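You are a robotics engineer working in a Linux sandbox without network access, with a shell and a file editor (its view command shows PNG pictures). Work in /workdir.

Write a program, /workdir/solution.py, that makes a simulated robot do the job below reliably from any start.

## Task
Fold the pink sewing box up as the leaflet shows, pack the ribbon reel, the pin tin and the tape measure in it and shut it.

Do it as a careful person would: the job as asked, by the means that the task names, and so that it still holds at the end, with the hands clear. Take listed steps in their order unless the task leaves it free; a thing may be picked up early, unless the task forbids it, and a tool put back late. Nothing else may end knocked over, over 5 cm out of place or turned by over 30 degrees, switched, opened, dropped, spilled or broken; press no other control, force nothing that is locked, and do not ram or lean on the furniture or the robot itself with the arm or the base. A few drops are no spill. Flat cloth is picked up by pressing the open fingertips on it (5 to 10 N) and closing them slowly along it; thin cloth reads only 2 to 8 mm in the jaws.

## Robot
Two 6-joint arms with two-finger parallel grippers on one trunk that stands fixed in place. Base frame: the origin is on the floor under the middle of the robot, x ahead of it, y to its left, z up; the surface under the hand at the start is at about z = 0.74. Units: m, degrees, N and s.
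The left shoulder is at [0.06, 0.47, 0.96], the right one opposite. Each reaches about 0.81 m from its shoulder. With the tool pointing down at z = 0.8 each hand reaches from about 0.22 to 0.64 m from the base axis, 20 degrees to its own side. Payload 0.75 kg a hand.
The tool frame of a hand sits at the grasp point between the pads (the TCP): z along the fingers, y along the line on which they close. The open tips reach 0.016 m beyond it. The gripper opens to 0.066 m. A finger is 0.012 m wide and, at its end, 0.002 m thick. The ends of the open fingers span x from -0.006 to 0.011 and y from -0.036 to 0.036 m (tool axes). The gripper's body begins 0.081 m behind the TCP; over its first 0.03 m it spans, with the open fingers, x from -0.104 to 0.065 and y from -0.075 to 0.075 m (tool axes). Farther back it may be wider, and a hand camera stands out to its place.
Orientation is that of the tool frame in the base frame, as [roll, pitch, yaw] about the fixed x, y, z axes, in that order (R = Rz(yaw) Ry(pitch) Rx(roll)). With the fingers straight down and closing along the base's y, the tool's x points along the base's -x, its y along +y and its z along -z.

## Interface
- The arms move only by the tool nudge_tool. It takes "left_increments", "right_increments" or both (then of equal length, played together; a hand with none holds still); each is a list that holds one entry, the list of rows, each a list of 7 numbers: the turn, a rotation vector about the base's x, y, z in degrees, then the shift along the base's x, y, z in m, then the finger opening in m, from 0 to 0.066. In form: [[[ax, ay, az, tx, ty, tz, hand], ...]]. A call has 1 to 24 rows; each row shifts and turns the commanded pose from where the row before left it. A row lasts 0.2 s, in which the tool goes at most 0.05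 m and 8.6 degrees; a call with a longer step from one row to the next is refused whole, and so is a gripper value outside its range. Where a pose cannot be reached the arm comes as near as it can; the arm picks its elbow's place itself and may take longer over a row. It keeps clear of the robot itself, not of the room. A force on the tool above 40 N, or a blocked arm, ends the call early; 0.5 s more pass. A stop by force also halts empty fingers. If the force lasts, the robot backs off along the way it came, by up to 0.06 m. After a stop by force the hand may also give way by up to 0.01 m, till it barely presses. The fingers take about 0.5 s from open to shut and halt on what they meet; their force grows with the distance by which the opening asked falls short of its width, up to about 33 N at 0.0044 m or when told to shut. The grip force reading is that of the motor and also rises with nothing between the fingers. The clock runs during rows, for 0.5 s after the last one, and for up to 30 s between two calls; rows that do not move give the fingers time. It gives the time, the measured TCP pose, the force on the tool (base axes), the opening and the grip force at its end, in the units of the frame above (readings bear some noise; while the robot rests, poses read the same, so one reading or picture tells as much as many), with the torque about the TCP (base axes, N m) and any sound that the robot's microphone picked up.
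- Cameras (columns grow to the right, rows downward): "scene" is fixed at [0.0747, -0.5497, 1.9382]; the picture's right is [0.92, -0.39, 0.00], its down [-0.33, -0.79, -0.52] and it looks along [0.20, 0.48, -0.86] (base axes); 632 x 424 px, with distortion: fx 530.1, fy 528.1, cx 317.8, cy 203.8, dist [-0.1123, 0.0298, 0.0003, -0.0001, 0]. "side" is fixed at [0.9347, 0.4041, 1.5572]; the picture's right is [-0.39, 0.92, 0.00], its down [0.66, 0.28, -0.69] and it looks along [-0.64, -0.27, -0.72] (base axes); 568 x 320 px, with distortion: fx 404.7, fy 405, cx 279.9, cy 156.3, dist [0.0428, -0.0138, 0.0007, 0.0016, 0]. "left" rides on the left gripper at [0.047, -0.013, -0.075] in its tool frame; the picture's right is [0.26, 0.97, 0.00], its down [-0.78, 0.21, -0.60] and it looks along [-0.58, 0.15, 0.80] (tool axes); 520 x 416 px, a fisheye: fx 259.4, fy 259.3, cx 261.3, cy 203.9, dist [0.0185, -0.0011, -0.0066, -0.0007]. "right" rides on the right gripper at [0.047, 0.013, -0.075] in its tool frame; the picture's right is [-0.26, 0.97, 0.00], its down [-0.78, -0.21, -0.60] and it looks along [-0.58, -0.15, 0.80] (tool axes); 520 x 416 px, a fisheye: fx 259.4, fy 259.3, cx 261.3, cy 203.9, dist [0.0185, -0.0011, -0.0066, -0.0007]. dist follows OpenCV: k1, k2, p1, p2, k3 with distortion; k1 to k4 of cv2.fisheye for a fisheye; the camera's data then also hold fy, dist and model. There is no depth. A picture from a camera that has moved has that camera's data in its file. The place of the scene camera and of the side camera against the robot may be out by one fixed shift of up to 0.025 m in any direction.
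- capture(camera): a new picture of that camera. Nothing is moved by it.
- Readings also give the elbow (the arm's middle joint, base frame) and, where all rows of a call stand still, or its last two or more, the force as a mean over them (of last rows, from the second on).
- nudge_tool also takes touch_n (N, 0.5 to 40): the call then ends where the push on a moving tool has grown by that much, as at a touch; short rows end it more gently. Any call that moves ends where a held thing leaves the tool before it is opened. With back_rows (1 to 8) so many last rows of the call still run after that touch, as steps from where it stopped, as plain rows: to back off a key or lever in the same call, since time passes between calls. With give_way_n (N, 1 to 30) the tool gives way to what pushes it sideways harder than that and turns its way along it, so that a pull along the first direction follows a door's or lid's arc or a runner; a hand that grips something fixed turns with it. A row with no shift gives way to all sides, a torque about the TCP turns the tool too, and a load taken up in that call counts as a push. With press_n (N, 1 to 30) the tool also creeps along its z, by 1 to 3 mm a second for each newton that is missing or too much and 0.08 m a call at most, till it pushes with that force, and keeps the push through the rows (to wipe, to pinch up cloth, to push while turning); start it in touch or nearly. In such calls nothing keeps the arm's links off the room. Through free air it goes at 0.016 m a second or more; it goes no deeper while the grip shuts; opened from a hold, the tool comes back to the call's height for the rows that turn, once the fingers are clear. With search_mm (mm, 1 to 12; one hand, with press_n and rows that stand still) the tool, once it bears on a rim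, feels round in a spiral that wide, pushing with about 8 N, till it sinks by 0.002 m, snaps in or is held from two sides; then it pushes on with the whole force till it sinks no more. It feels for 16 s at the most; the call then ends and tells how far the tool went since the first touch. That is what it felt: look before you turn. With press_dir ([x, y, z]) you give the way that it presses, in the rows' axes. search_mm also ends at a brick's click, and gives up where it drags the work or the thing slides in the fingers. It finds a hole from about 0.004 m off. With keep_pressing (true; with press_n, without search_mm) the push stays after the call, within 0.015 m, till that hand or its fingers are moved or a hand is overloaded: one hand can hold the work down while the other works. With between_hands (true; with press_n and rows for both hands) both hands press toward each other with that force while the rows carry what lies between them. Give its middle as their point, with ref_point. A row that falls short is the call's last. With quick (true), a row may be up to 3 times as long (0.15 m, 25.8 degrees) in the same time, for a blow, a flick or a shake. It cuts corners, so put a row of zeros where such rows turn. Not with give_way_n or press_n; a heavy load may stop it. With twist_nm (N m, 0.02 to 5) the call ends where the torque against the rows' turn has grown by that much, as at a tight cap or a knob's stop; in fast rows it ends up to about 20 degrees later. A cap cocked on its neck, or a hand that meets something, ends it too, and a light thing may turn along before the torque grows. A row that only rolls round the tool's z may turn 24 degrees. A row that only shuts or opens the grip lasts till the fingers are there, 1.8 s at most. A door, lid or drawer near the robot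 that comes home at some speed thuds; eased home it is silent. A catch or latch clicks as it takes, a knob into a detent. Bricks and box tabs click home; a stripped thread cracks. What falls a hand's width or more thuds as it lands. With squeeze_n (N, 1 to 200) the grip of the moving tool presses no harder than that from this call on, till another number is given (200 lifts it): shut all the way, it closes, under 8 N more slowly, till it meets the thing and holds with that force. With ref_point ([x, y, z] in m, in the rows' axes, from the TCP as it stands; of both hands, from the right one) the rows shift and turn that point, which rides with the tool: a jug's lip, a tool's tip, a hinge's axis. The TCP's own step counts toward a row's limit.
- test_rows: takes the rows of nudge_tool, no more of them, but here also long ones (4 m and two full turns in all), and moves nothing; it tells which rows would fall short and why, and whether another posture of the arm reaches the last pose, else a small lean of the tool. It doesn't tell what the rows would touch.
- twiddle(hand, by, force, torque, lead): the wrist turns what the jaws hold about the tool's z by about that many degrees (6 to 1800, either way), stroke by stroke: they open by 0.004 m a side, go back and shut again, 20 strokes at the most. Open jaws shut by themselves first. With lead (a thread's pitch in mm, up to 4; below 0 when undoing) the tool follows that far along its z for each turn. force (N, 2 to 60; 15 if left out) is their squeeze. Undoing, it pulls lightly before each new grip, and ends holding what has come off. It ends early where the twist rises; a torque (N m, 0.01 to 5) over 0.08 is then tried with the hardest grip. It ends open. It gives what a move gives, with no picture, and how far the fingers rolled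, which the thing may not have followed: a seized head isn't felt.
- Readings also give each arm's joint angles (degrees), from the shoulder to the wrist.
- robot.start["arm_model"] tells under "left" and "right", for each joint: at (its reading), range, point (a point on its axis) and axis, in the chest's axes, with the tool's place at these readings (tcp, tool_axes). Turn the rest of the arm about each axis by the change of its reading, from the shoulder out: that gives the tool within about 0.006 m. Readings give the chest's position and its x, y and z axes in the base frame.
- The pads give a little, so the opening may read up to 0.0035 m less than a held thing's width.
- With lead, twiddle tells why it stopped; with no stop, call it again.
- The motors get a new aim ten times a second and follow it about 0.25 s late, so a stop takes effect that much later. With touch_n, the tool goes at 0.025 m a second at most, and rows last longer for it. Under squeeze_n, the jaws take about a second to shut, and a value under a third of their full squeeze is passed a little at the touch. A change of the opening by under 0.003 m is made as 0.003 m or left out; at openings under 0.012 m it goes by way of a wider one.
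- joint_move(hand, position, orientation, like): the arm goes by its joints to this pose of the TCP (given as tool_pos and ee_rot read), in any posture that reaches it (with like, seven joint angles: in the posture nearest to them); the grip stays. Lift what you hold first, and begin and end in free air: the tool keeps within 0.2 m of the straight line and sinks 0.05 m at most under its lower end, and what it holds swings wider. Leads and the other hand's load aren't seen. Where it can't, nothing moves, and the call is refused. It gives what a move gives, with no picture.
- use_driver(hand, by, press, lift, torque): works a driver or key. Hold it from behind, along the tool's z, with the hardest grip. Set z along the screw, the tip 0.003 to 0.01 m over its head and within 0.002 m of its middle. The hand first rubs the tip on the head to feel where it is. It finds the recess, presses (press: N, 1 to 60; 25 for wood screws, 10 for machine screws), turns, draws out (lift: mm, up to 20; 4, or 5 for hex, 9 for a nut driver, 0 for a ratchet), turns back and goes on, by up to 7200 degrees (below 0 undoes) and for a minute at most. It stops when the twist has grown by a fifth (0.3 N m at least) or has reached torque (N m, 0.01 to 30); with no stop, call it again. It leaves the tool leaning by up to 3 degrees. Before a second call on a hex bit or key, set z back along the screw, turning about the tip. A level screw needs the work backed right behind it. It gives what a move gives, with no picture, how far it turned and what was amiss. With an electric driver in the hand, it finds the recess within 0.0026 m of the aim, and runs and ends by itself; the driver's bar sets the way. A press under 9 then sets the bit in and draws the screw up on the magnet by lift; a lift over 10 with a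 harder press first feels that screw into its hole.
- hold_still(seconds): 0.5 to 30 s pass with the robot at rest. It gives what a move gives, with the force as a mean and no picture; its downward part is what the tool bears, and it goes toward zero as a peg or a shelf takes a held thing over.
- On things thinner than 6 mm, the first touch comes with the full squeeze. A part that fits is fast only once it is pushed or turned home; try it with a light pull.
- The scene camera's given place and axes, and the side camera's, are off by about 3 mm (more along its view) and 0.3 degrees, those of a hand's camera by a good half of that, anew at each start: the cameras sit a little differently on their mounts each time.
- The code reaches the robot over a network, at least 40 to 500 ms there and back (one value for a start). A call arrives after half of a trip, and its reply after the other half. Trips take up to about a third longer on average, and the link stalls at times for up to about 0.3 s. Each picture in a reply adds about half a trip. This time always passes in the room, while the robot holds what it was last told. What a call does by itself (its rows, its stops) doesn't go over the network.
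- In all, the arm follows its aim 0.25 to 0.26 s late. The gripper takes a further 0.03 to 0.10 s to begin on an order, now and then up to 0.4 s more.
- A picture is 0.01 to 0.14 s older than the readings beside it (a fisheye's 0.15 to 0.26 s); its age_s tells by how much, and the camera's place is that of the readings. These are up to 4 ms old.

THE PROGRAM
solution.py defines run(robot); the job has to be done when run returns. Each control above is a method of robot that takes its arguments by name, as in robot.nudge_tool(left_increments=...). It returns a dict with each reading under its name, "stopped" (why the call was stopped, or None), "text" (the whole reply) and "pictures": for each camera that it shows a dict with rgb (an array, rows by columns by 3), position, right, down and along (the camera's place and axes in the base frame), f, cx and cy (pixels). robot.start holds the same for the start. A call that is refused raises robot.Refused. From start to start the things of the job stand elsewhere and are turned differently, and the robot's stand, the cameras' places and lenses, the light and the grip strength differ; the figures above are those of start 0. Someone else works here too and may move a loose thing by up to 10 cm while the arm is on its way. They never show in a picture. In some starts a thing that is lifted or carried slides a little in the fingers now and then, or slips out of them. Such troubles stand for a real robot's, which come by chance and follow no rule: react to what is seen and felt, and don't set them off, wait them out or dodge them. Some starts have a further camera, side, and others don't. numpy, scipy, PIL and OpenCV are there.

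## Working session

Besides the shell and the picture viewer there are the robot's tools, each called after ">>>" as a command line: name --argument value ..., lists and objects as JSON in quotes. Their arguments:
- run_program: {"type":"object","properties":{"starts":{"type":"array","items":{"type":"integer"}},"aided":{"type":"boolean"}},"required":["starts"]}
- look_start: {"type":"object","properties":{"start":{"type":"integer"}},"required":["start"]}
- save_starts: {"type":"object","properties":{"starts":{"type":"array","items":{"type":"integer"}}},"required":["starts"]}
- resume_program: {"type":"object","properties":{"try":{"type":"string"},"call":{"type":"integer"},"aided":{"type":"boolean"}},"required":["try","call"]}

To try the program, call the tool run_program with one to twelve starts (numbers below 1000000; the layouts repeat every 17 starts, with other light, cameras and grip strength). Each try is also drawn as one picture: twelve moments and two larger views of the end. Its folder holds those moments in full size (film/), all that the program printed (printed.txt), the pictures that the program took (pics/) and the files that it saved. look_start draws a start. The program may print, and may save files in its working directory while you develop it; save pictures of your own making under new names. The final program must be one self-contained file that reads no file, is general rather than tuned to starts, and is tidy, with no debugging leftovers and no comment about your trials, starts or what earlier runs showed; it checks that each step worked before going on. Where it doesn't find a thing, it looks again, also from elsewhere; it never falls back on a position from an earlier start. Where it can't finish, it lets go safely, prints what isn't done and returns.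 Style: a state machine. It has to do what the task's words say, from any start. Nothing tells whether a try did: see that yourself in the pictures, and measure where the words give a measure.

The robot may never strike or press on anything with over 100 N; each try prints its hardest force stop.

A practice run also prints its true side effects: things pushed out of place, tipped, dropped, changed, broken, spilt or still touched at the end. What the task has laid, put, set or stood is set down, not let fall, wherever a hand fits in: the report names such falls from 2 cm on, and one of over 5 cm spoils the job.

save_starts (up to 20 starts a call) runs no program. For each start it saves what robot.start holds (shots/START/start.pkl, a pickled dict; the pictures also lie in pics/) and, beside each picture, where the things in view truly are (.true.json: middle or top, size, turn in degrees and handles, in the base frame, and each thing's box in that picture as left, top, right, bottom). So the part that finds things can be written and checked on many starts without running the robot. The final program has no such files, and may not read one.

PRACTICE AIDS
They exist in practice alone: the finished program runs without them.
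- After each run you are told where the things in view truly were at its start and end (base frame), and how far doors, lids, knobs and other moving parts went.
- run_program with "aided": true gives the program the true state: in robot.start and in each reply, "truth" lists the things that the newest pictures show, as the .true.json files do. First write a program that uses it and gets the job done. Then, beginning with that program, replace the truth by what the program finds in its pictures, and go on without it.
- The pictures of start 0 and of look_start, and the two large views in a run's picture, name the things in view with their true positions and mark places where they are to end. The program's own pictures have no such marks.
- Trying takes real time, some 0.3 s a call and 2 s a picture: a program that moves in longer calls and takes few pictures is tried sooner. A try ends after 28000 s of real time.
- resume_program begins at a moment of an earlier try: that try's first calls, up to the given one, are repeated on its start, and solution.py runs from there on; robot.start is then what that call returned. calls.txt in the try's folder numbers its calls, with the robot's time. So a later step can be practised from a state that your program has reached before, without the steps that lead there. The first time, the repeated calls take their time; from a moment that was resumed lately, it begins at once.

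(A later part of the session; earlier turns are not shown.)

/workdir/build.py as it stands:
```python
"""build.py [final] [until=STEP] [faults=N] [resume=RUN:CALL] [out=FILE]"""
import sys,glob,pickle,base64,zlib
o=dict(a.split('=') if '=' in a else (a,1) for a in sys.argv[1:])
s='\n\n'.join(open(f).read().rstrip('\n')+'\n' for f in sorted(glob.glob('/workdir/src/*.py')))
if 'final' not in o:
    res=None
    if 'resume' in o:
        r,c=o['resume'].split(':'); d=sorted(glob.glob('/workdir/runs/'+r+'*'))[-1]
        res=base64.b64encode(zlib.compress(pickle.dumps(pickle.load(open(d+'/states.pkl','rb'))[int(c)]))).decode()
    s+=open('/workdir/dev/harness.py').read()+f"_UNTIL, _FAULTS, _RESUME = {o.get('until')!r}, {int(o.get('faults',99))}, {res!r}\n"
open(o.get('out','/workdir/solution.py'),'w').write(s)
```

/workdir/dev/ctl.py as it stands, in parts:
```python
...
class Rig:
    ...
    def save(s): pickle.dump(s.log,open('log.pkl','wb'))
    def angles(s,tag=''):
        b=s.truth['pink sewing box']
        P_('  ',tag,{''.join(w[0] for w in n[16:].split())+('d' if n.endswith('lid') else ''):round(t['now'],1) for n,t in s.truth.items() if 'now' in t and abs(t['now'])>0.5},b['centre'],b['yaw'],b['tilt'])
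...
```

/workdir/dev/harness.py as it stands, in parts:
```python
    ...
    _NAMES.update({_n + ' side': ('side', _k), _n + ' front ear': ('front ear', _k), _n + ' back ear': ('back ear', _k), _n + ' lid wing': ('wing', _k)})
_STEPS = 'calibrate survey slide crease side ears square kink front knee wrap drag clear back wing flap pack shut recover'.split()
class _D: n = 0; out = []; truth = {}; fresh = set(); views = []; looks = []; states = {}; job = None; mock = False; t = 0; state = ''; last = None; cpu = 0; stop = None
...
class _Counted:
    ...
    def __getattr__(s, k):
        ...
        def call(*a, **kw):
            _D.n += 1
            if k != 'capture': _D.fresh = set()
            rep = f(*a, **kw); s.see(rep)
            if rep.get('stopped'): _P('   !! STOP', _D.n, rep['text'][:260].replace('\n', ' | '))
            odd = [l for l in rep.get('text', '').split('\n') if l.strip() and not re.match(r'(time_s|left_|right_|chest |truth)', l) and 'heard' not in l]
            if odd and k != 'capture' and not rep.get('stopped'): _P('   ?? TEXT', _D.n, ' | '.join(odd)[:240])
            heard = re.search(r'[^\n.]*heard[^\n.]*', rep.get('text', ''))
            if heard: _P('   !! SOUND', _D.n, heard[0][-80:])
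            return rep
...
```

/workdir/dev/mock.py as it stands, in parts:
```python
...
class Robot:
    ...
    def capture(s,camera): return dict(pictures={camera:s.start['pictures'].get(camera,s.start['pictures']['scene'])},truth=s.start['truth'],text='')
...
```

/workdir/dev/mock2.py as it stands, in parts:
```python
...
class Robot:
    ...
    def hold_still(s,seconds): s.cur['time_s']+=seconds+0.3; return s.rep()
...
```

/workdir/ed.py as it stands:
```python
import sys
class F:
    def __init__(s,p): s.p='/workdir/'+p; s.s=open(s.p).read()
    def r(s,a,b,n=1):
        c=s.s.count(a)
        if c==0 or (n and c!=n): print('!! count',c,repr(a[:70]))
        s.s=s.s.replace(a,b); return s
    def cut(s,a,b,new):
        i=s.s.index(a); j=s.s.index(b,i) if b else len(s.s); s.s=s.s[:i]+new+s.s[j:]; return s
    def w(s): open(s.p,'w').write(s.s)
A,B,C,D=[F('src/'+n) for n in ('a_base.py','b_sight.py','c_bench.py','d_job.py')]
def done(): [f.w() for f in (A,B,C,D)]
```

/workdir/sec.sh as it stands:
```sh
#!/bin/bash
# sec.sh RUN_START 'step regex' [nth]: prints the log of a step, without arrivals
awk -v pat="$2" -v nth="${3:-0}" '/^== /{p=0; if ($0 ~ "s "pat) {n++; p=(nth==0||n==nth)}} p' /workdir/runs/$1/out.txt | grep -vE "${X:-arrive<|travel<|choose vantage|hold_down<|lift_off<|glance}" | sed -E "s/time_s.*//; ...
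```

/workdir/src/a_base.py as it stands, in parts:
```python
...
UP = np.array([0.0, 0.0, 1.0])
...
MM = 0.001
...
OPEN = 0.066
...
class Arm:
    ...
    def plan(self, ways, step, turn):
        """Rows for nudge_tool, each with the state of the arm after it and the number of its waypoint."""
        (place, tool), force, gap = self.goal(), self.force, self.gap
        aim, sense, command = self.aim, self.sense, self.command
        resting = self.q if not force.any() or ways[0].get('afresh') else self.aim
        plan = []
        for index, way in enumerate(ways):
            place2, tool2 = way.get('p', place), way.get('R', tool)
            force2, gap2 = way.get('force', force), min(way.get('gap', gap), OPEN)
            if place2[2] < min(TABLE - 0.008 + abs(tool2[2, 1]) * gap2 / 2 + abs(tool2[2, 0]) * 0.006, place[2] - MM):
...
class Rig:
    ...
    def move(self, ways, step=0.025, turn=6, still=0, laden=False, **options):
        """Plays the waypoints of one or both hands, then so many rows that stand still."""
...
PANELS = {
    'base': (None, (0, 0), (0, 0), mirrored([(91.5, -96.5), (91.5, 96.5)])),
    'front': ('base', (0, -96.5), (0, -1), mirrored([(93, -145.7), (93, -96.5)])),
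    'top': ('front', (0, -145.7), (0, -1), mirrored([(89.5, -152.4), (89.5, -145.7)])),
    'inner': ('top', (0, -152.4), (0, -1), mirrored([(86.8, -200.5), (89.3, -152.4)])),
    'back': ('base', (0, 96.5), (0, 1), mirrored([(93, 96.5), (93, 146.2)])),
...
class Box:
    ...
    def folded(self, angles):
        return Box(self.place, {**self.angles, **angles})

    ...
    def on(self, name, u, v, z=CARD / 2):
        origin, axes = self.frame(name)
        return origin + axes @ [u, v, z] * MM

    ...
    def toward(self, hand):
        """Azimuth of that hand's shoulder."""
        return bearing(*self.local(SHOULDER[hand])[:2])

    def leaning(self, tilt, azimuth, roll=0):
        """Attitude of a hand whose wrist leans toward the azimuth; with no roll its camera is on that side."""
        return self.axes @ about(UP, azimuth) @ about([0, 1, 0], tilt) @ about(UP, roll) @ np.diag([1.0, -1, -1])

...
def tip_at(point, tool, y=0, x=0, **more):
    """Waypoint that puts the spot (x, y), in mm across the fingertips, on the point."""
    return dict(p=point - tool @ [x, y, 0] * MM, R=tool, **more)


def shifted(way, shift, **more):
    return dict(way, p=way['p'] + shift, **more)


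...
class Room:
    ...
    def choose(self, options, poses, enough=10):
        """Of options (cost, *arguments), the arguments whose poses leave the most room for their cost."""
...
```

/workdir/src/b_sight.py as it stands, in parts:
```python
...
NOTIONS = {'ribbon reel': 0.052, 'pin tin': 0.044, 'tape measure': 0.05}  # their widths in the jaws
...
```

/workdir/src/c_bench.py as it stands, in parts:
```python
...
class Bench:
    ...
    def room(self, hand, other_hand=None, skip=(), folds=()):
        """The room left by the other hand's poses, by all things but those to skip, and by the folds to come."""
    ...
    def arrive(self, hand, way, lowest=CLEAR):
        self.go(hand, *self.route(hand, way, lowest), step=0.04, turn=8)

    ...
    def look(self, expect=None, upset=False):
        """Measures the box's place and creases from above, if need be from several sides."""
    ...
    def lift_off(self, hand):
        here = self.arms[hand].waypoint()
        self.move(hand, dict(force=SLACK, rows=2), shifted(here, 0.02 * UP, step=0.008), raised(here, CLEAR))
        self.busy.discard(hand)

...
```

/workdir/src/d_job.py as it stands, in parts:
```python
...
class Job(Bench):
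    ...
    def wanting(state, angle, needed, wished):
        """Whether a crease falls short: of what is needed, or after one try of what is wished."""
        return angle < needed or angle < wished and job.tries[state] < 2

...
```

View /tmp/c305.png

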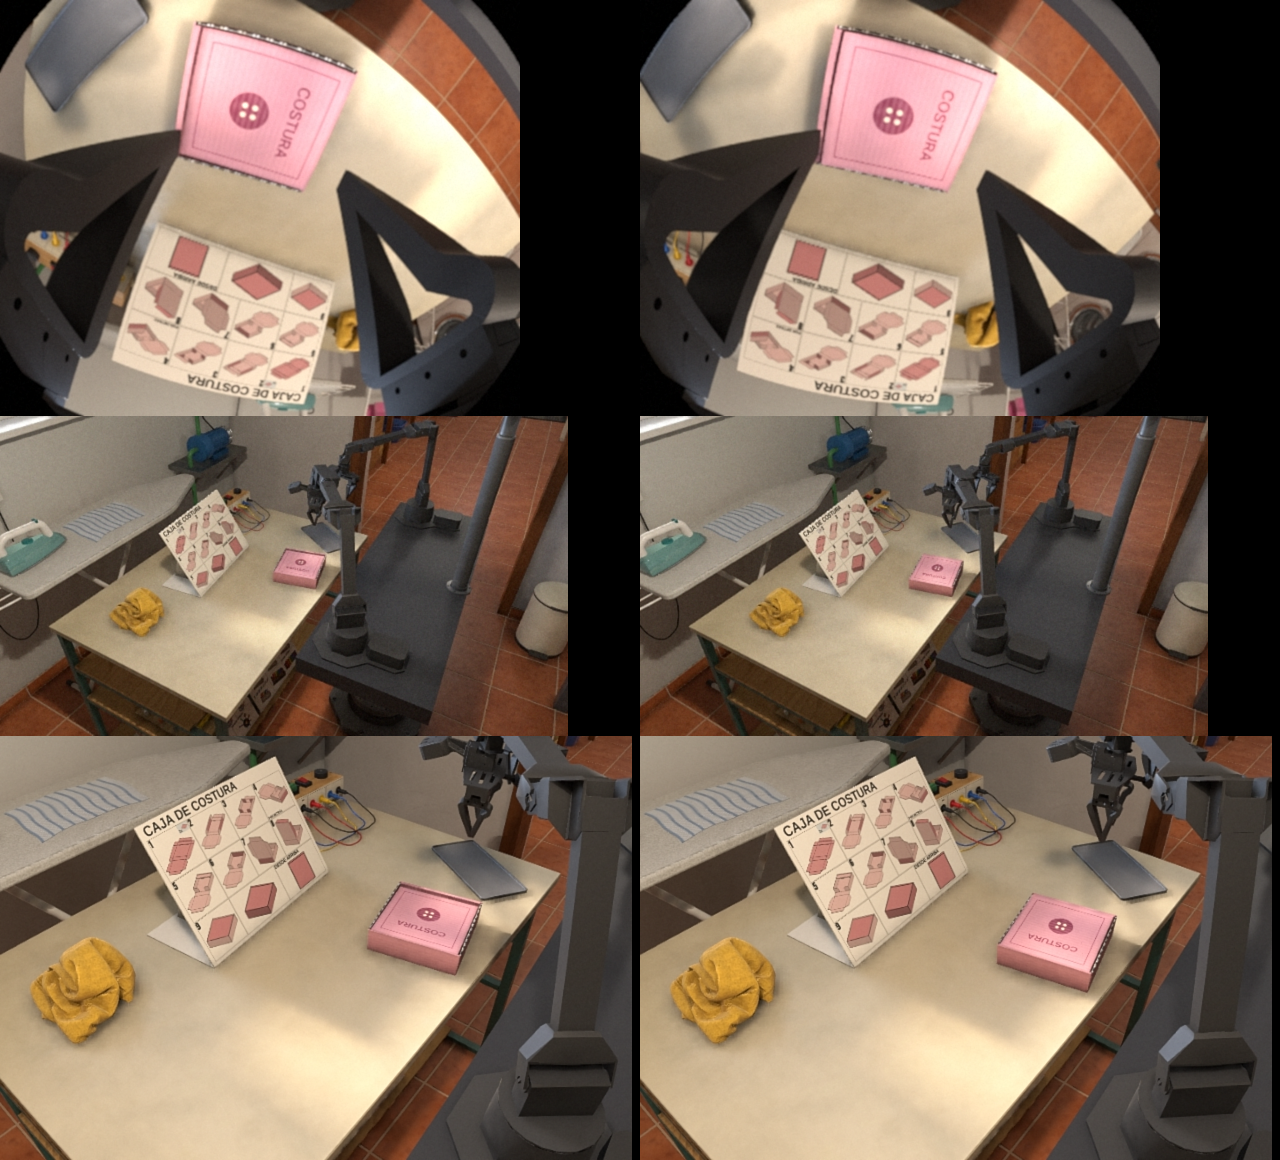

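```bash
cd /workdir && cat > solution.py <<'E'
def run(robot):
    def show(tag):
        seen = {}
        for cam in ('scene', 'left'):
            r = robot.capture(camera=cam)
            for t in r.get('truth') or []:
                seen[t['name']] = t
        print(tag, r.get('time_s'), {n[16:]: t.get('now') for n, t in seen.items() if n[16:] in ('back wall', 'lid', 'lid flap', 'front wall')})
    show('begin')
    for i in range(4):
        robot.hold_still(seconds=(5, 10, 30, 30)[i])
        show('waited')
E
```

```text
(no output)
```

>>> resume_program --try "056_start305" --call 601 --aided true

```text
start 305: the program ran to its end; ended at 1121 s after 14 calls; force stops 1, the hardest at 40 N; side effects: notions tray was pushed out of place; picture: runs/057_start305/film.png
truly, at the start (base frame, m): pink sewing box middle [0.5, 0.267, 0.741], turned -9.0 degrees; ribbon reel middle [0.505, -0.165, 0.753], turned -133.0 degrees; pink sewing box inside top [0.5, 0.268, 0.743], turned -9.0 degrees; pin tin middle [0.434, -0.118, 0.753], turned -119.0 degrees; tape measure middle [0.362, -0.074, 0.753], turned -113.0 degrees; pink sewing box left side middle [0.385, 0.284, 0.741], turned to 0.0 degrees (shut 90.0, open 0.0); notions tray middle [0.434, -0.118, 0.744], turned -123.0 degrees; pink sewing box left front ear middle [0.367, 0.163, 0.741], turned to -0.0 degrees (shut 90.0, open 0.0); pink sewing box left back ear middle [0.403, 0.403, 0.741], turned to 0.0 degrees (shut 90.0, open 0.0); pink sewing box front wall middle [0.482, 0.147, 0.741], turned to -0.0 degrees (shut 90.0, open 0.0); pink sewing box wall top middle [0.478, 0.119, 0.741], turned to -0.0 degrees (shut 90.0, open 0.0); pink sewing box inner wall middle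 [0.474, 0.092, 0.741], turned to 0.0 degrees (shut 90.0, open 0.0); pink sewing box back wall middle [0.518, 0.386, 0.741], turned to -0.0 degrees (shut 90.0, open 0.0); pink sewing box right side middle [0.615, 0.249, 0.741], turned to 0.0 degrees (shut 90.0, open 0.0); pink sewing box right front ear middle [0.597, 0.128, 0.741], turned to -0.0 degrees (shut 90.0, open 0.0); pink sewing box left lid wing middle [0.431, 0.52, 0.741], turned to 0.0 degrees (shut 90.0, open 0.0)
truly, at the end (base frame, m): pink sewing box inside top [0.416, 0.075, 0.743], turned 11.0 degrees; notions tray middle [0.436, -0.244, 0.744], turned -125.0 degrees; pink sewing box lid middle [0.415, 0.078, 0.787], turned to 91.6 degrees (shut 90.0, open 0.0); pink sewing box left lid wing middle [0.33, 0.058, 0.768], turned to 87.9 degrees (shut 90.0, open 0.0); pink sewing box left side middle [0.326, 0.056, 0.766], turned to 89.4 degrees (shut 90.0, open 0.0); pink sewing box wall top middle [0.434, -0.018, 0.791], turned to 83.0 degrees (shut 90.0, open 0.0); pink sewing box back wall middle [0.397, 0.168, 0.766], turned to 90.5 degrees (shut 90.0, open 0.0); pink sewing box inner wall middle [0.434, -0.015, 0.767], turned to 96.1 degrees (shut 90.0, open 0.0); pink sewing box front wall middle [0.435, -0.022, 0.766], turned to 89.5 degrees (shut 90.0, open 0.0); pink sewing box right side middle [0.506, 0.091, 0.766], turned to 89.4 degrees (shut 90.0, open 0.0)
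truly, parts that move: pink sewing box left side turns from 90 (shut) to 0 (open) degrees: 0 at the start, 0 to 138.5 on the way, 89.4 at the end; pink sewing box left front ear turns from 90 (shut) to 0 (open) degrees: -0 at the start, -8.3 to 136.6 on the way, 89.6 at the end; pink sewing box left back ear turns from 90 (shut) to 0 (open) degrees: 0 at the start, -8.3 to 153.6 on the way, 90 at the end; pink sewing box front wall turns from 90 (shut) to 0 (open) degrees: -0 at the start, -0 to 90.5 on the way, 89.5 at the end; pink sewing box wall top turns from 90 (shut) to 0 (open) degrees: -0 at the start, -0 to 98.2 on the way, 83 at the end; pink sewing box inner wall turns from 90 (shut) to 0 (open) degrees: 0 at the start, 0 to 109.2 on the way, 96.1 at the end; pink sewing box back wall turns from 90 (shut) to 0 (open) degrees: -0 at the start, -2.3 to 90.5 on the way, 90.5 at the end; pink sewing box right side turns from 90 (shut) to 0 (open) degrees: 0 at the start, 0 to 145.2 on the way, 89.4 at the end
begin None {'lid': 91.6, 'back wall': 90.5, 'lid flap': 88.8, 'front wall': 89.5}
waited None {'lid': 91.6, 'back wall': 90.5, 'lid flap': 88.8, 'front wall': 89.5}
waited None {'lid': 91.6, 'back wall': 90.5, 'lid flap': 88.8, 'front wall': 89.5}
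waited None {'lid': 91.6, 'back wall': 90.5, 'lid flap': 88.8, 'front wall': 89.5}
waited None {'lid': 91.6, 'back wall': 90.5, 'lid flap': 88.8, 'front wall': 89.5}
```

```bash
cd /workdir && cp final_v1.py solution.py; for r in runs/055_* runs/054_*; do [ -f $r/out.txt ] && awk '/^== /{p=($0~/s (shut|clear)/)} p&&/LOOK/' $r/out.txt | grep -oE 'ba:[0-9/?]+ li:[0-9/?]+' | tr '\n' ';'; echo " $r"; done; for s in 303 304; do ls runs/056_start$s/pics | grep png | tail -42 | sed 's/.png//' | tr '\n' ' '; echo; done
```

```text
ba:32/33 li:10/8;ba:91/90 li:90/92; runs/055_start71
ba:32/34 li:11/9;ba:90/90 li:92/92;ba:91/90 li:91/92; runs/055_start84
ba:35/36 li:9/7;ba:90/90 li:90/92; runs/055_start85
ba:37/36 li:8/8;ba:90/90 li:93/92; runs/055_start86
ba:35/35 li:9/8;ba:89/90 li:92/92; runs/055_start87
ba:37/36 li:8/8;ba:88/89 li:94/94; runs/055_start89
ba:36/37 li:10/8;ba:89/90 li:93/92; runs/055_start90
ba:34/36 li:10/8;ba:89/89 li:89/93;ba:89/89 li:92/93; runs/055_start91
ba:38/37 li:7/8;ba:90/90 li:91/92; runs/055_start94
ba:35/35 li:7/7;ba:90/90 li:90/92; runs/055_start96
ba:34/35 li:8/7;ba:91/90 li:92/92; runs/055_start98
ba:34/36 li:11/8;ba:91/90 li:92/92; runs/055_start99
ba:38/37 li:8/8;ba:92/90 li:91/92; runs/054_start55
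ba:35/35 li:7/8;ba:89/90 li:92/92; runs/054_start60
ba:35/35 li:7/8;ba:90/90 li:92/92; runs/054_start65
ba:35/35 li:7/7;ba:89/90 li:93/92; runs/054_start68
ba:34/34 li:8/8;ba:89/90 li:91/92; runs/054_start69
ba:36/36 li:9/8;ba:91/90 li:91/92; runs/054_start70
 runs/054_start71
ba:35/36 li:9/8;ba:87/89 li:94/93; runs/054_start73
ba:36/36 li:7/8;ba:93/90 li:87/92;ba:90/89 li:92/93; runs/054_start74
ba:33/34 li:9/8;ba:89/90 li:92/92; runs/054_start75
ba:36/35 li:7/7;ba:92/90 li:90/92; runs/054_start76
ba:35/36 li:9/8;ba:91/90 li:89/92; runs/054_start83
445_right 446_scene 447_side 458_left 459_right 460_scene 461_side 471_left 472_right 473_scene 474_side 488_left 489_right 490_scene 491_side 502_left 503_right 504_scene 505_side 510_right 514_right 526_right 528_right 533_right 548_right 550_right 554_right 567_left 568_right 569_scene 570_side 573_right 577_right 591_right 594_left 595_right 596_scene 597_side 617_left 618_right 619_scene 620_side 
444_right 445_scene 446_side 456_left 457_right 458_scene 459_side 471_left 472_right 473_scene 474_side 490_left 491_right 492_scene 493_side 502_left 503_right 504_scene 505_side 510_right 513_right 527_right 529_right 534_right 549_right 551_right 553_right 564_left 565_right 566_scene 567_side 570_right 574_right 589_right 592_left 593_right 594_scene 595_side 617_left 618_right 619_scene 620_side 
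```

```bash
cd /workdir && python3 - <<'E'
from PIL import Image
W=Image.new('RGB',(520*4,416*2))
for j,(s,ns) in enumerate(((303,(550,554,573,577)),(304,(551,553,570,574)))):
    for i,n in enumerate(ns):
        W.paste(Image.open(f'runs/056_start{s}/pics/{n}_right.png'),(520*i,416*j))
W.save('/tmp/miss.png')
E
sed -n 505,545p runs/056_start303/calls.txt | tr '\n' ';' | sed 's/nudge_tool/n/g'; echo; sed -n 505,545p runs/056_start304/calls.txt | tr '\n' ';' | sed 's/nudge_tool/n/g'; grep -n "NOTIONS\b" src/a_base.py src/b_sight.py | head; grep -n "THINGS" -A8 src/b_sight.py | head -90
```

```text
505 900.1 s n;506 901.8 s n;507 902.9 s n;508 904.0 s n;509 906.0 s n;510 907.3 s n;511 909.6 s n;512 909.9 s capture;513 912.4 s n;514 912.7 s capture;515 915.8 s n;516 916.9 s n;517 918.1 s n;518 918.4 s capture;519 920.4 s n;520 921.5 s n;521 922.6 s n;522 924.6 s n;523 926.1 s n;524 927.5 s n;525 929.9 s n;526 931.2 s n;527 934.6 s n;528 938.0 s n;529 939.8 s n;530 940.0 s capture;531 940.3 s capture;532 940.7 s capture;533 941.1 s capture;534 943.2 s n;535 945.7 s n;536 945.9 s capture;537 949.2 s n;538 950.3 s n;539 951.5 s n;540 951.7 s capture;541 953.9 s n;542 955.0 s n;543 956.2 s n;544 958.1 s n;545 959.5 s n;
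505 805.2 s n;506 806.4 s n;507 807.9 s n;508 813.3 s n;509 815.2 s n;510 816.8 s n;511 817.8 s n;512 818.7 s n;513 820.5 s n;514 821.6 s n;515 823.8 s n;516 823.8 s capture;517 826.6 s n;518 826.7 s capture;519 830.2 s n;520 830.2 s capture;521 832.1 s n;522 833.9 s n;523 835.1 s n;524 836.2 s n;525 838.4 s n;526 839.6 s n;527 842.9 s n;528 846.7 s n;529 848.4 s n;530 848.5 s capture;531 848.5 s capture;532 848.6 s capture;533 848.8 s capture;534 850.6 s n;535 853.0 s n;536 853.1 s capture;537 856.2 s n;538 857.2 s n;539 858.2 s n;540 858.2 s capture;541 860.1 s n;542 861.1 s n;543 862.0 s n;544 863.9 s n;545 865.1 s n;src/b_sight.py:123:NOTIONS = {'ribbon reel': 0.052, 'pin tin': 0.044, 'tape measure': 0.05}  # their widths in the jaws
src/b_sight.py:135:    image = np.where(view.glare & (name in NOTIONS) & (view.pink < 0.22), 0, colour(view))
119:THINGS = {'ribbon reel': (View.reel, disc(28), [0], 0.016, 0.45),
120-          'pin tin': (View.tin, mirrored([(36, -24), (36, 24)]), range(0, 180, 3), 0.013, 0.52),
121-          'tape measure': (View.tape, disc(27), [0], 0.013, 0.6),
122-          'tray': (View.tray, mirrored([(65, -130), (65, 130)]), range(0, 180, 3), 0.007, 0.6)}
123-NOTIONS = {'ribbon reel': 0.052, 'pin tin': 0.044, 'tape measure': 0.05}  # their widths in the jaws
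124-TRAY_FLOOR, TRAY_RIM, NOTION_HEIGHT = 0.004, 0.009, 0.019
125-
126-
127-def footprint(name, place, height=TABLE, growth=1):
128:    return growth * filled(THINGS[name][1]) * [MM, MM, 0] @ about(UP, place[2]).T + [*place[:2], height]
129-
130-
131-def find_thing(name, view, middle, reach):
132-    """Its (x, y, yaw); None unless the view shows it well and nearly whole."""
133:    colour, outline, yaws, height, least = THINGS[name]
134-    size, place = np.linalg.norm(outline, axis=1).max() * MM, middle
135-    image = np.where(view.glare & (name in NOTIONS) & (view.pink < 0.22), 0, colour(view))
136-    for span, cell in ((reach + size + 0.02, max(0.004, size / 20)), (size + 0.03, max(0.001, size / 60))):
137-        score = view.from_above(image, place, span, cell, TABLE + height)
138-        match, *place = find_shape(score, outline, np.array(place), cell, yaws, max(12, 170 * size))
139-    shown = sample(view.clear, view.project(footprint(name, place, TABLE + height, 1 + 0.01 / size))[None]).mean()
140-    return np.array(place) if match > least and shown > 0.8 else None
141-
```

View /tmp/miss.png

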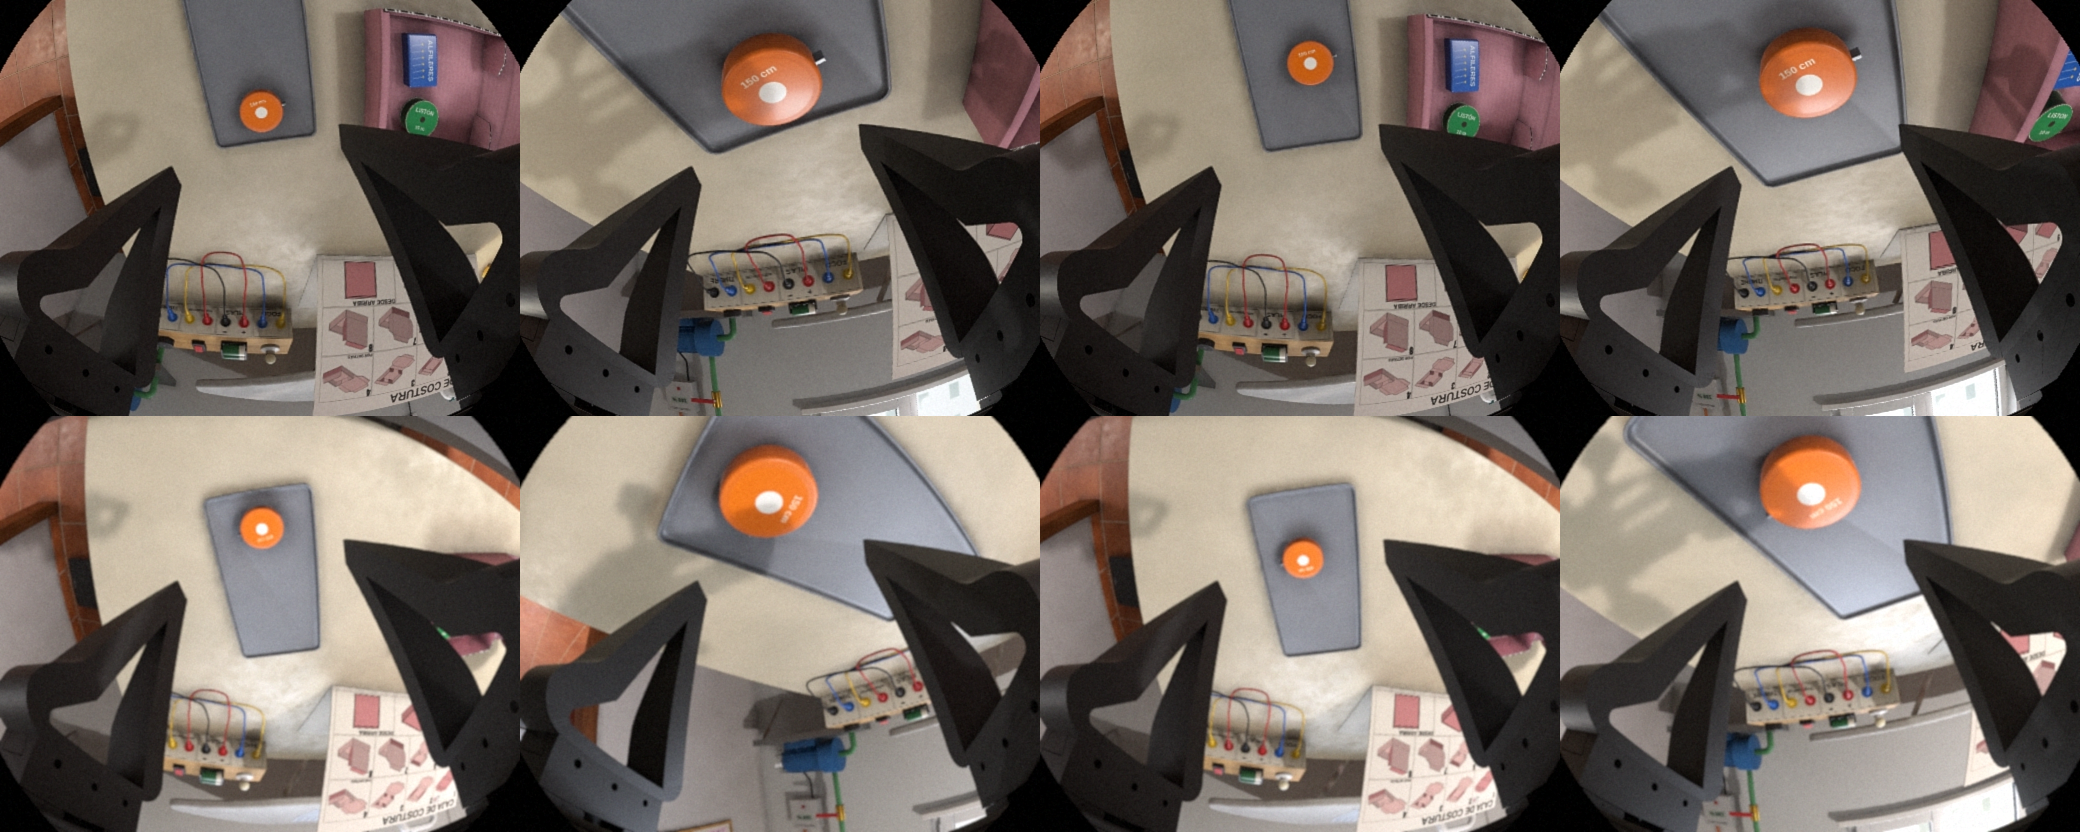

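```bash
cd /workdir && cat > _e.py <<'E'
from ed import *
D.r('''    def recover(self):
        """Sets down what is carried''','''    def press_lid(self):
        """Presses the front of the tucked lid home."""
        point = self.box.folded({'back': 90, 'lid': 90}).on('lid', 0, 297, -0.5) + self.touch['right'] * MM * UP

        def pose(tilt):
            return tip_at(point, self.box.leaning(tilt, -90), 0, 6 * (tilt > 0), gap=OPEN)

        way = pose(*self.room('right', skip=[*PANELS.keys() - {'base'}, *NOTIONS]).choose(
            [(0.1 * tilt, tilt) for tilt in range(0, 41, 5)], lambda tilt: [pose(tilt)]))
        self.arrive('right', shifted(way, 0.025 * UP))
        self.move('right', dict(way, step=0.005), dict(force=-12 * UP, rows=3), still=12)
        self.lift_off('right')
        self.look({'lid': 90})

    def recover(self):
        """Sets down what is carried''')
D.r('''    return ('shut',) if angles['back'] + angles['lid'] < 175 else None
''','''    if swing < 175:
        return ('shut',)
    pushed = job.tries['clear',] > job.tries['press_lid',]  # a push on the shut box can ease the lid up
    return ('press_lid',) if pushed or wanting(('press_lid',), swing, 175, 179) else None
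''')
D.r('''    if angles['back'] + angles['lid'] < 28:
''','''    swing = angles['back'] + angles['lid']
    if swing < 28:
''')
D.r('''    if angles['back'] + angles['lid'] < 80:
''','''    if swing < 80:
''')
done()
E
python3 _e.py && python3 build.py resume=055_start84:545 && tail -5 solution.py | cut -c1-200
```

```text
    _P('== end call %d %.0fs cpu %.0f' % (_D.n, _D.t, _time.process_time()), _bs(_tbox()))
    open('out.txt', 'w').write('\n'.join(_D.out) + '\n')
    if not _D.mock:
        _pk.dump(dict(views=_D.views, looks=_D.looks), open('views.pkl', 'wb')); _pk.dump(_D.states, open('states.pkl', 'wb'))
_UNTIL, _FAULTS, _RESUME = None, 99, 'eJytW3dcE8nbR6oFRYp6ip6xoOhBpBfb7IESEBELCogCISwkISSQIuKJeAKCGvWU4KFixQ56Kmc9dFewYOFEBBuICAqIIoq9v1tDDeF+n3f/SDYzzzPzlO/zzDOzm+XaaTCkQVxxCnN5N6HCa5imXIsvClHgv3WjBG
```

>>> resume_program --try "055_start84" --call 545 --aided true

```text
start 84: the program ran to its end; ended at 957 s after 29 calls; force stops 0; side effects: none; picture: runs/058_start84/film.png
truly, at the start (base frame, m): pink sewing box middle [0.5, 0.267, 0.741], turned -9.0 degrees; ribbon reel middle [0.505, -0.165, 0.753], turned -133.0 degrees; pink sewing box inside top [0.5, 0.268, 0.743], turned -9.0 degrees; pin tin middle [0.434, -0.118, 0.753], turned -119.0 degrees; tape measure middle [0.362, -0.074, 0.753], turned -113.0 degrees; pink sewing box back wall middle [0.518, 0.387, 0.741], turned to -0.0 degrees (shut 90.0, open 0.0); pink sewing box left back ear middle [0.403, 0.403, 0.741], turned to 0.0 degrees (shut 90.0, open 0.0); notions tray middle [0.434, -0.118, 0.744], turned -123.0 degrees; pink sewing box left side middle [0.385, 0.284, 0.741], turned to 0.0 degrees (shut 90.0, open 0.0); pink sewing box lid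 middle [0.535, 0.501, 0.741], turned to 0.0 degrees (shut 90.0, open 0.0); pink sewing box left lid wing middle [0.431, 0.52, 0.741], turned to 0.0 degrees (shut 90.0, open 0.0); pink sewing box right back ear middle [0.633, 0.369, 0.741], turned to 0.0 degrees (shut 90.0, open 0.0); pink sewing box right side middle [0.615, 0.249, 0.741], turned to 0.0 degrees (shut 90.0, open 0.0); pink sewing box right lid wing middle [0.641, 0.489, 0.741], turned to 0.0 degrees (shut 90.0, open 0.0); pink sewing box front wall middle [0.482, 0.147, 0.741], turned to -0.0 degrees (shut 90.0, open 0.0); pink sewing box left front ear middle [0.367, 0.163, 0.741], turned to -0.0 degrees (shut 90.0, open 0.0)
truly, at the end (base frame, m): pink sewing box middle [0.411, 0.129, 0.741], turned 10.0 degrees; pink sewing box inside top [0.411, 0.131, 0.743], turned 10.0 degrees; pink sewing box lid middle [0.41, 0.135, 0.787], turned to 92.3 degrees (shut 90.0, open 0.0); notions tray middle [0.43, -0.113, 0.744], turned -123.0 degrees; pink sewing box wall top middle [0.428, 0.037, 0.791], turned to 82.5 degrees (shut 90.0, open 0.0); pink sewing box left lid wing middle [0.324, 0.116, 0.768], turned to 87.9 degrees (shut 90.0, open 0.0); pink sewing box left side middle [0.321, 0.113, 0.766], turned to 89.4 degrees (shut 90.0, open 0.0); pink sewing box front wall middle [0.428, 0.034, 0.766], turned to 89.5 degrees (shut 90.0, open 0.0); pink sewing box inner wall middle [0.427, 0.041, 0.767], turned to 96.6 degrees (shut 90.0, open 0.0); pink sewing box left back ear middle [0.331, 0.21, 0.766], turned to 89.6 degrees (shut 90.0, open 0.0); pink sewing box back wall middle [0.394, 0.225, 0.766], turned to 89.7 degrees (shut 90.0, open 0.0); pink sewing box right lid wing middle [0.497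, 0.148, 0.768], turned to 87.9 degrees (shut 90.0, open 0.0); pink sewing box right side middle [0.501, 0.146, 0.766], turned to 89.7 degrees (shut 90.0, open 0.0)
truly, parts that move: pink sewing box back wall turns from 90 (shut) to 0 (open) degrees: -0 at the start, -2.4 to 90.5 on the way, 89.7 at the end; pink sewing box left back ear turns from 90 (shut) to 0 (open) degrees: 0 at the start, -14.9 to 152.7 on the way, 89.6 at the end; pink sewing box left side turns from 90 (shut) to 0 (open) degrees: 0 at the start, 0 to 141.7 on the way, 89.4 at the end; pink sewing box lid turns from 90 (shut) to 0 (open) degrees: 0 at the start, -1.2 to 92.3 on the way, 92.3 at the end; pink sewing box left lid wing turns from 90 (shut) to 0 (open) degrees: 0 at the start, 0 to 146.9 on the way, 87.9 at the end; pink sewing box right back ear turns from 90 (shut) to 0 (open) degrees: 0 at the start, -27.9 to 159.2 on the way, 93.3 at the end; pink sewing box right side turns from 90 (shut) to 0 (open) degrees: 0 at the start, 0 to 146.6 on the way, 89.7 at the end; pink sewing box right lid wing turns from 90 (shut) to 0 (open) degrees: 0 at the start, 0 to 146.4 on the way, 87.9 at the end
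The box is folded, packed and shut.
```

```bash
cd /workdir && ls runs | tail -4 && grep -n "press_lid" src/*.py dev/harness.py; sed -i 's/flap pack shut recover/flap pack shut press_lid recover/' dev/harness.py; sed -i "s/and 'heard' not in l\]/and 'heard' not in l and 'joints allow' not in l]/" dev/harness.py; grep -v TEXT runs/058_start84/out.txt | cut -c1-210
```

```text
056_start310
056_start311
057_start305
058_start84
src/d_job.py:657:    def press_lid(self):
src/d_job.py:732:    pushed = job.tries['clear',] > job.tries['press_lid',]  # a push on the shut box can ease the lid up
src/d_job.py:733:    return ('press_lid',) if pushed or wanting(('press_lid',), swing, 175, 179) else None
== call 545 910s clear [423.2 127.5  10.8]
   choose clear:1237 right [28] 14 reach cpu 0.0 
  546 914s arrive<clear:1239 |R [-1 -119 13] e[-1 -1 1] F[-10 -4 4] w63.6 ||
  547 915s arrive<clear:1239 |R [0 -118 12] e[0 0 0] F[4 1 4] w63.6 ||
  548 918s clear:1240 |R [0 -40 13] e[0 1 1] F[16 10 -6] w63.6 || box+[-15 78 -1]
  549 921s travel<look<clear:1243 |R [-102 -392 220] e[1 0 0] F[10 4 0] w63.6 ||
   choose vantage<look<clear:1243 left [0 125 0] 33 reach cpu 0.0 
  550 923s travel<look<clear:1243 |L [-50 -9 275] e[-2 1 0] F[-9 13 -7] w66.0 ||
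  LOOK 0 v0 share 0.88 found 853 cpu 0.2 (408 130 10.4) d(-3 0 0.4) fr:88/90 to:89/82 in:89/97 ba:91/90 li:91/92 fl:90/88 s+:94/90 f+:91?90 b+:94?93 w+:76/88 s-:95/89 f-:90/90 b-:91/90 w-:88/88
   choose press_lid:1784 right [40] 8 reach cpu 0.0 
  555 927s arrive<press_lid:1786 |R [-2 -51 79] e[-2 -1 -5] F[-14 -11 2] w63.6 ||
  556 928s arrive<press_lid:1786 |R [1 -49 85] e[1 1 1] F[-1 0 -6] w63.6 ||
  557 929s arrive<press_lid:1786 |R [1 -48 88] e[1 2 5] F[16 13 -4] w63.6 ||
  558 934s press_lid:1787 |R [-1 -52 52] e[-1 -2 -7] F[14 10 12] w63.6 ||
  559 935s lift_off<press_lid:1788 |R [3 -50 104] e[3 0 4] F[-2 -1 -5] w63.6 ||
  560 938s travel<look<press_lid:1789 |R [-97 -390 223] e[2 -1 3] F[11 4 0] w63.6 ||
   choose vantage<look<press_lid:1789 left [0 125 0] 30 reach cpu 0.0 
  LOOK 1 v4 share 0.87 found 837 cpu 0.6 (409 130 10.5) d(-2 1 0.5) fr:88/90 to:89/82 in:89/97 ba:91/90 li:91/92 fl:90/88 s+:94/90 f+:90?90 b+:94?93 w+:74/88 s-:95/89 f-:90?90 b-:92?90 w-:88/88
== call 564 938s drag [ 430.6 -117.7   57. ]
   choose vantage<seek<drag:1215 right [0 -160 0] 93 wrist cpu 0.0 
  565 942s travel<seek<drag:1215 |R [-85 -374 229] e[1 0 3] F[-9 -4 -4] w63.6 ||
  find tray v8 [ 433.  -247.5   57. ] truth (array([ 434., -247.,  744.]), -124.0, 0)
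   choose drag:1224 right [0 0 0] 59 reach cpu 0.0 
  567 945s arrive<drag:1226 |R [-43 -375 37] e[2 1 3] F[3 1 4] w63.6 ||
  568 946s arrive<drag:1226 |R [-46 -376 33] e[-1 0 -1] F[-3 -1 2] w63.6 ||
  569 947s arrive<drag:1226 |R [-44 -376 36] e[0 0 2] F[-2 1 -7] w63.6 ||
  570 949s tow<drag:1227 |R [-44 -375 6] e[1 0 2] F[3 1 4] w63.6 ||
  571 953s tow<drag:1227 |R [-26 -245 3] e[-3 3 -1] F[-12 -6 7] w66.0 ||
  572 955s lift_off<tow<drag:1227 |R [-23 -247 102] e[1 0 2] F[-2 1 -6] w66.0 ||
   choose vantage<seek<drag:1228 right [0 -147 0] 45 reach cpu 0.0 
  573 957s travel<seek<drag:1228 |R [-63 -246 229] e[2 -1 4] F[4 3 -4] w66.0 ||
  find tray v9 [ 425.7 -112.8   57. ] truth (array([ 430., -113.,  744.]), -123.0, 0)
== end call 574 957s cpu 3 (411 129 10.0) fr:90 to:82 in:97 ba:90 li:92 fl:88 s+:90 f+:90 b+:93 w+:88 s-:89 f-:90 b-:90 w-:88
```

```bash
cd /workdir && cat > _e.py <<'E'
from ed import *
D.r('''.on('lid', 0, 297, -0.5) + self.touch['right'] * MM * UP

        def pose(tilt):
            return tip_at(point, self.box.leaning(tilt, -90), 0, 6 * (tilt > 0), gap=OPEN)

        way = pose(*self.room('right', skip=[*PANELS.keys() - {'base'}, *NOTIONS]).choose(
            [(0.1 * tilt, tilt) for tilt in range(0, 41, 5)], lambda tilt: [pose(tilt)]))
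        self.arrive('right', shifted(way, 0.025 * UP))
        self.move('right', dict(way, step=0.005), dict(force=-12 * UP, rows=3), still=12)
        self.lift_off('right')
''','''.on('lid', 0, 297, -0.5) + self.touch['left'] * MM * UP

        def pose(tilt):
            return tip_at(point, self.box.leaning(tilt, self.box.toward('left')), 0, 6 * (tilt > 0), gap=0.02)

        way = pose(*self.room('left', skip=[*PANELS.keys() - {'base'}, *NOTIONS]).choose(
            [(0.1 * tilt, tilt) for tilt in range(0, 51, 5)], lambda tilt: [pose(tilt), shifted(pose(tilt), 0.025 * UP)]))
        self.arrive('left', shifted(way, 0.025 * UP))
        self.move('left', dict(way, step=0.005), dict(force=-12 * UP, rows=3), still=12)
        self.lift_off('left')
''')
done()
E
python3 _e.py && python3 build.py resume=055_start84:545
```

```text
(no output)
```

>>> resume_program --try "055_start84" --call 545 --aided true

```text
start 84: the program ran to its end; ended at 954 s after 27 calls; force stops 0; side effects: none; picture: runs/059_start84/film.png
truly, at the start (base frame, m): pink sewing box middle [0.5, 0.267, 0.741], turned -9.0 degrees; ribbon reel middle [0.505, -0.165, 0.753], turned -133.0 degrees; pink sewing box inside top [0.5, 0.268, 0.743], turned -9.0 degrees; pin tin middle [0.434, -0.118, 0.753], turned -119.0 degrees; tape measure middle [0.362, -0.074, 0.753], turned -113.0 degrees; pink sewing box back wall middle [0.518, 0.387, 0.741], turned to -0.0 degrees (shut 90.0, open 0.0); pink sewing box left back ear middle [0.403, 0.403, 0.741], turned to 0.0 degrees (shut 90.0, open 0.0); notions tray middle [0.434, -0.118, 0.744], turned -123.0 degrees; pink sewing box left side middle [0.385, 0.284, 0.741], turned to 0.0 degrees (shut 90.0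, open 0.0); pink sewing box lid middle [0.535, 0.501, 0.741], turned to 0.0 degrees (shut 90.0, open 0.0); pink sewing box left lid wing middle [0.431, 0.52, 0.741], turned to 0.0 degrees (shut 90.0, open 0.0); pink sewing box right back ear middle [0.633, 0.369, 0.741], turned to 0.0 degrees (shut 90.0, open 0.0); pink sewing box right side middle [0.615, 0.249, 0.741], turned to 0.0 degrees (shut 90.0, open 0.0); pink sewing box right lid wing middle [0.641, 0.489, 0.741], turned to 0.0 degrees (shut 90.0, open 0.0); pink sewing box front wall middle [0.482, 0.147, 0.741], turned to -0.0 degrees (shut 90.0, open 0.0); pink sewing box left front ear middle [0.367, 0.163, 0.741], turned to -0.0 degrees (shut 90.0, open 0.0)
truly, at the end (base frame, m): pink sewing box middle [0.411, 0.13, 0.741], turned 10.0 degrees; pink sewing box inside top [0.411, 0.131, 0.743], turned 10.0 degrees; notions tray middle [0.43, -0.114, 0.744], turned -123.0 degrees; pink sewing box lid middle [0.41, 0.135, 0.787], turned to 92.4 degrees (shut 90.0, open 0.0); pink sewing box wall top middle [0.428, 0.038, 0.791], turned to 82.5 degrees (shut 90.0, open 0.0); pink sewing box left lid wing middle [0.324, 0.117, 0.768], turned to 87.9 degrees (shut 90.0, open 0.0); pink sewing box left side middle [0.321, 0.113, 0.766], turned to 89.4 degrees (shut 90.0, open 0.0); pink sewing box front wall middle [0.428, 0.034, 0.766], turned to 89.5 degrees (shut 90.0, open 0.0); pink sewing box inner wall middle [0.427, 0.041, 0.767], turned to 96.6 degrees (shut 90.0, open 0.0); pink sewing box left back ear middle [0.331, 0.21, 0.766], turned to 89.6 degrees (shut 90.0, open 0.0); pink sewing box back wall middle [0.394, 0.225, 0.766], turned to 89.6 degrees (shut 90.0, open 0.0); pink sewing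 box right lid wing middle [0.497, 0.148, 0.768], turned to 87.9 degrees (shut 90.0, open 0.0); pink sewing box right side middle [0.501, 0.146, 0.766], turned to 89.7 degrees (shut 90.0, open 0.0)
truly, parts that move: pink sewing box back wall turns from 90 (shut) to 0 (open) degrees: -0 at the start, -0 to 90.2 on the way, 89.6 at the end; pink sewing box left back ear turns from 90 (shut) to 0 (open) degrees: 0 at the start, 0 to 89.6 on the way, 89.6 at the end; pink sewing box left side turns from 90 (shut) to 0 (open) degrees: 0 at the start, 0 to 89.4 on the way, 89.4 at the end; pink sewing box lid turns from 90 (shut) to 0 (open) degrees: 0 at the start, 0 to 92.4 on the way, 92.4 at the end; pink sewing box left lid wing turns from 90 (shut) to 0 (open) degrees: 0 at the start, 0 to 87.9 on the way, 87.9 at the end; pink sewing box right back ear turns from 90 (shut) to 0 (open) degrees: 0 at the start, 0 to 0 on the way, 0 at the end; pink sewing box right side turns from 90 (shut) to 0 (open) degrees: 0 at the start, 0 to 89.7 on the way, 89.7 at the end; pink sewing box right lid wing turns from 90 (shut) to 0 (open) degrees: 0 at the start, 0 to 87.9 on the way, 87.9 at the end
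The box is folded, packed and shut.
```

```bash
cd /workdir && X=travel ./sec.sh 059_start84 'press_lid'; cat mockall.sh; ./mockall.sh 2>&1 | tail -20 | cut -c1-260
```

```text
== call 554 923s press_lid 
   choose press_lid:1784 left [0] 34 reach 
  555 926s arrive<press_lid:1786 |L [1 -55 85] e[1 -1 1] F[1 -3 3] w20.0 || box+[-15 78 -1]
  556 927s arrive<press_lid:1786 |L [-1 -54 84] e[-1 0 0] F[10 -16 -2] w20.0 ||
  557 932s press_lid:1787 |L [-2 -51 51] e[-2 3 -8] F[8 -12 16] w20.0 ||
  558 934s lift_off<press_lid:1788 |L [0 -54 99] e[0 1 -1] F[-1 2 -5] w20.0 ||
   choose vantage<look<press_lid:1789 left [0 125 0] 30 reach 
  LOOK 1 v4 share 0.88  (409 130 10.8) d(-2 0 0.8) fr:88/90 to:90/82 in:89/97 ba:92/90 li:90/92 fl:90/88 s+:94/90 f+:92?90 b+:94?93 w+:74/88 s-:95/89 f-:90?90 b-:92?90 w-:88/88
#!/bin/bash
# mockall.sh [seed] [layouts]
S=${1:-0}; shift; LS=${@:-$(seq 0 16)}
export OMP_NUM_THREADS=1 OPENBLAS_NUM_THREADS=1
echo $LS | tr ' ' '\n' | xargs -P2 -I{} sh -c "python3 /workdir/dev/mock2.py {} $S >/dev/null"
for L in $LS; do echo "#$L $(grep -E '== call.*(slide|drag|clear)' /tmp/mock/${L}_$S/out.txt | sed "s/.*s \(.\).*\[/\1[/; s/\. */ /g" | tr '\n' ' ') $(grep '== end' /tmp/mock/${L}_$S/out.txt | cut -c8-)"; grep -E "!!" /tmp/mock/${L}_$S/out.txt | grep -v "FAULT.*XXX" | sed "s/:[0-9]*//; s/cpu.*//" | awk '!s[$0]++' | cut -c6-${W:-150} | head -${N:-6}; done
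 WARN arrive<ears {'box right': 4}
 WARN arrive<shut {'box right': 2}
#10 s[453 125 10 ] s[413 125 10 ] s[453 125 10 ] s[382 130 -1 2] s[400 50 15 ]  call 258 756s cpu 6 (453 109 -3.0)
 WARN arrive<shut {'box right': 2}
#11 s[459 125 10 ] s[419 125 10 ] s[459 125 10 ] s[382 130 -1 2] s[400 70 15 ]  call 260 767s cpu 6 (459 173 -8.0)
 WARN arrive<shut {'box right': 2}
#12 s[446 125 10 ] s[406 125 10 ] s[446 125 10 ] s[382 130 -1 2] s[400 50 15 ]  call 258 756s cpu 6 (446 192 -2.0)
 WARN arrive<shut {'box right': 2}
#13 s[375 125 10 ] s[362 130 0 8] s[390 50 13 1]  call 253 753s cpu 7 (350 156 28.0)
 WARN arrive<ears {'box right': 4}
 WARN arrive<shut {'box right': 2}
#14 s[478 135 10 ] s[438 130 10 ] s[478 135 10 ] s[382 145 -1 2] s[400 65 15 ]  call 258 759s cpu 6 (478 197 -1.0)
 WARN arrive<shut {'box right': 2}
#15 s[404 125 10 ] s[375 125 10 ] s[404 125 10 ] s[382 130 -1 2] s[400 50 15 ]  call 258 763s cpu 6 (404 82 -2.0)
 WARN arrive<shut {'box right': 3}
#16 d[ 434 -243 -123 ] s[500 125 10 ] s[460 125 10 ] s[500 125 10 ] s[400 130 -3 ] s[420 60 15 ] c[420 130 15 ] d[ 434 -118 -123 ]  call 278 817s cpu 6 (500 267 -9.0)
 WARN arrive<shut {'box right': 2}
 WARN arrive<clear {'box right': 2}
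 WARN clear {'notion right': -14}
 WARN travel<look<clear {'box right': 3}
```

```bash
cd /workdir && python3 build.py
```

```text
(no output)
```

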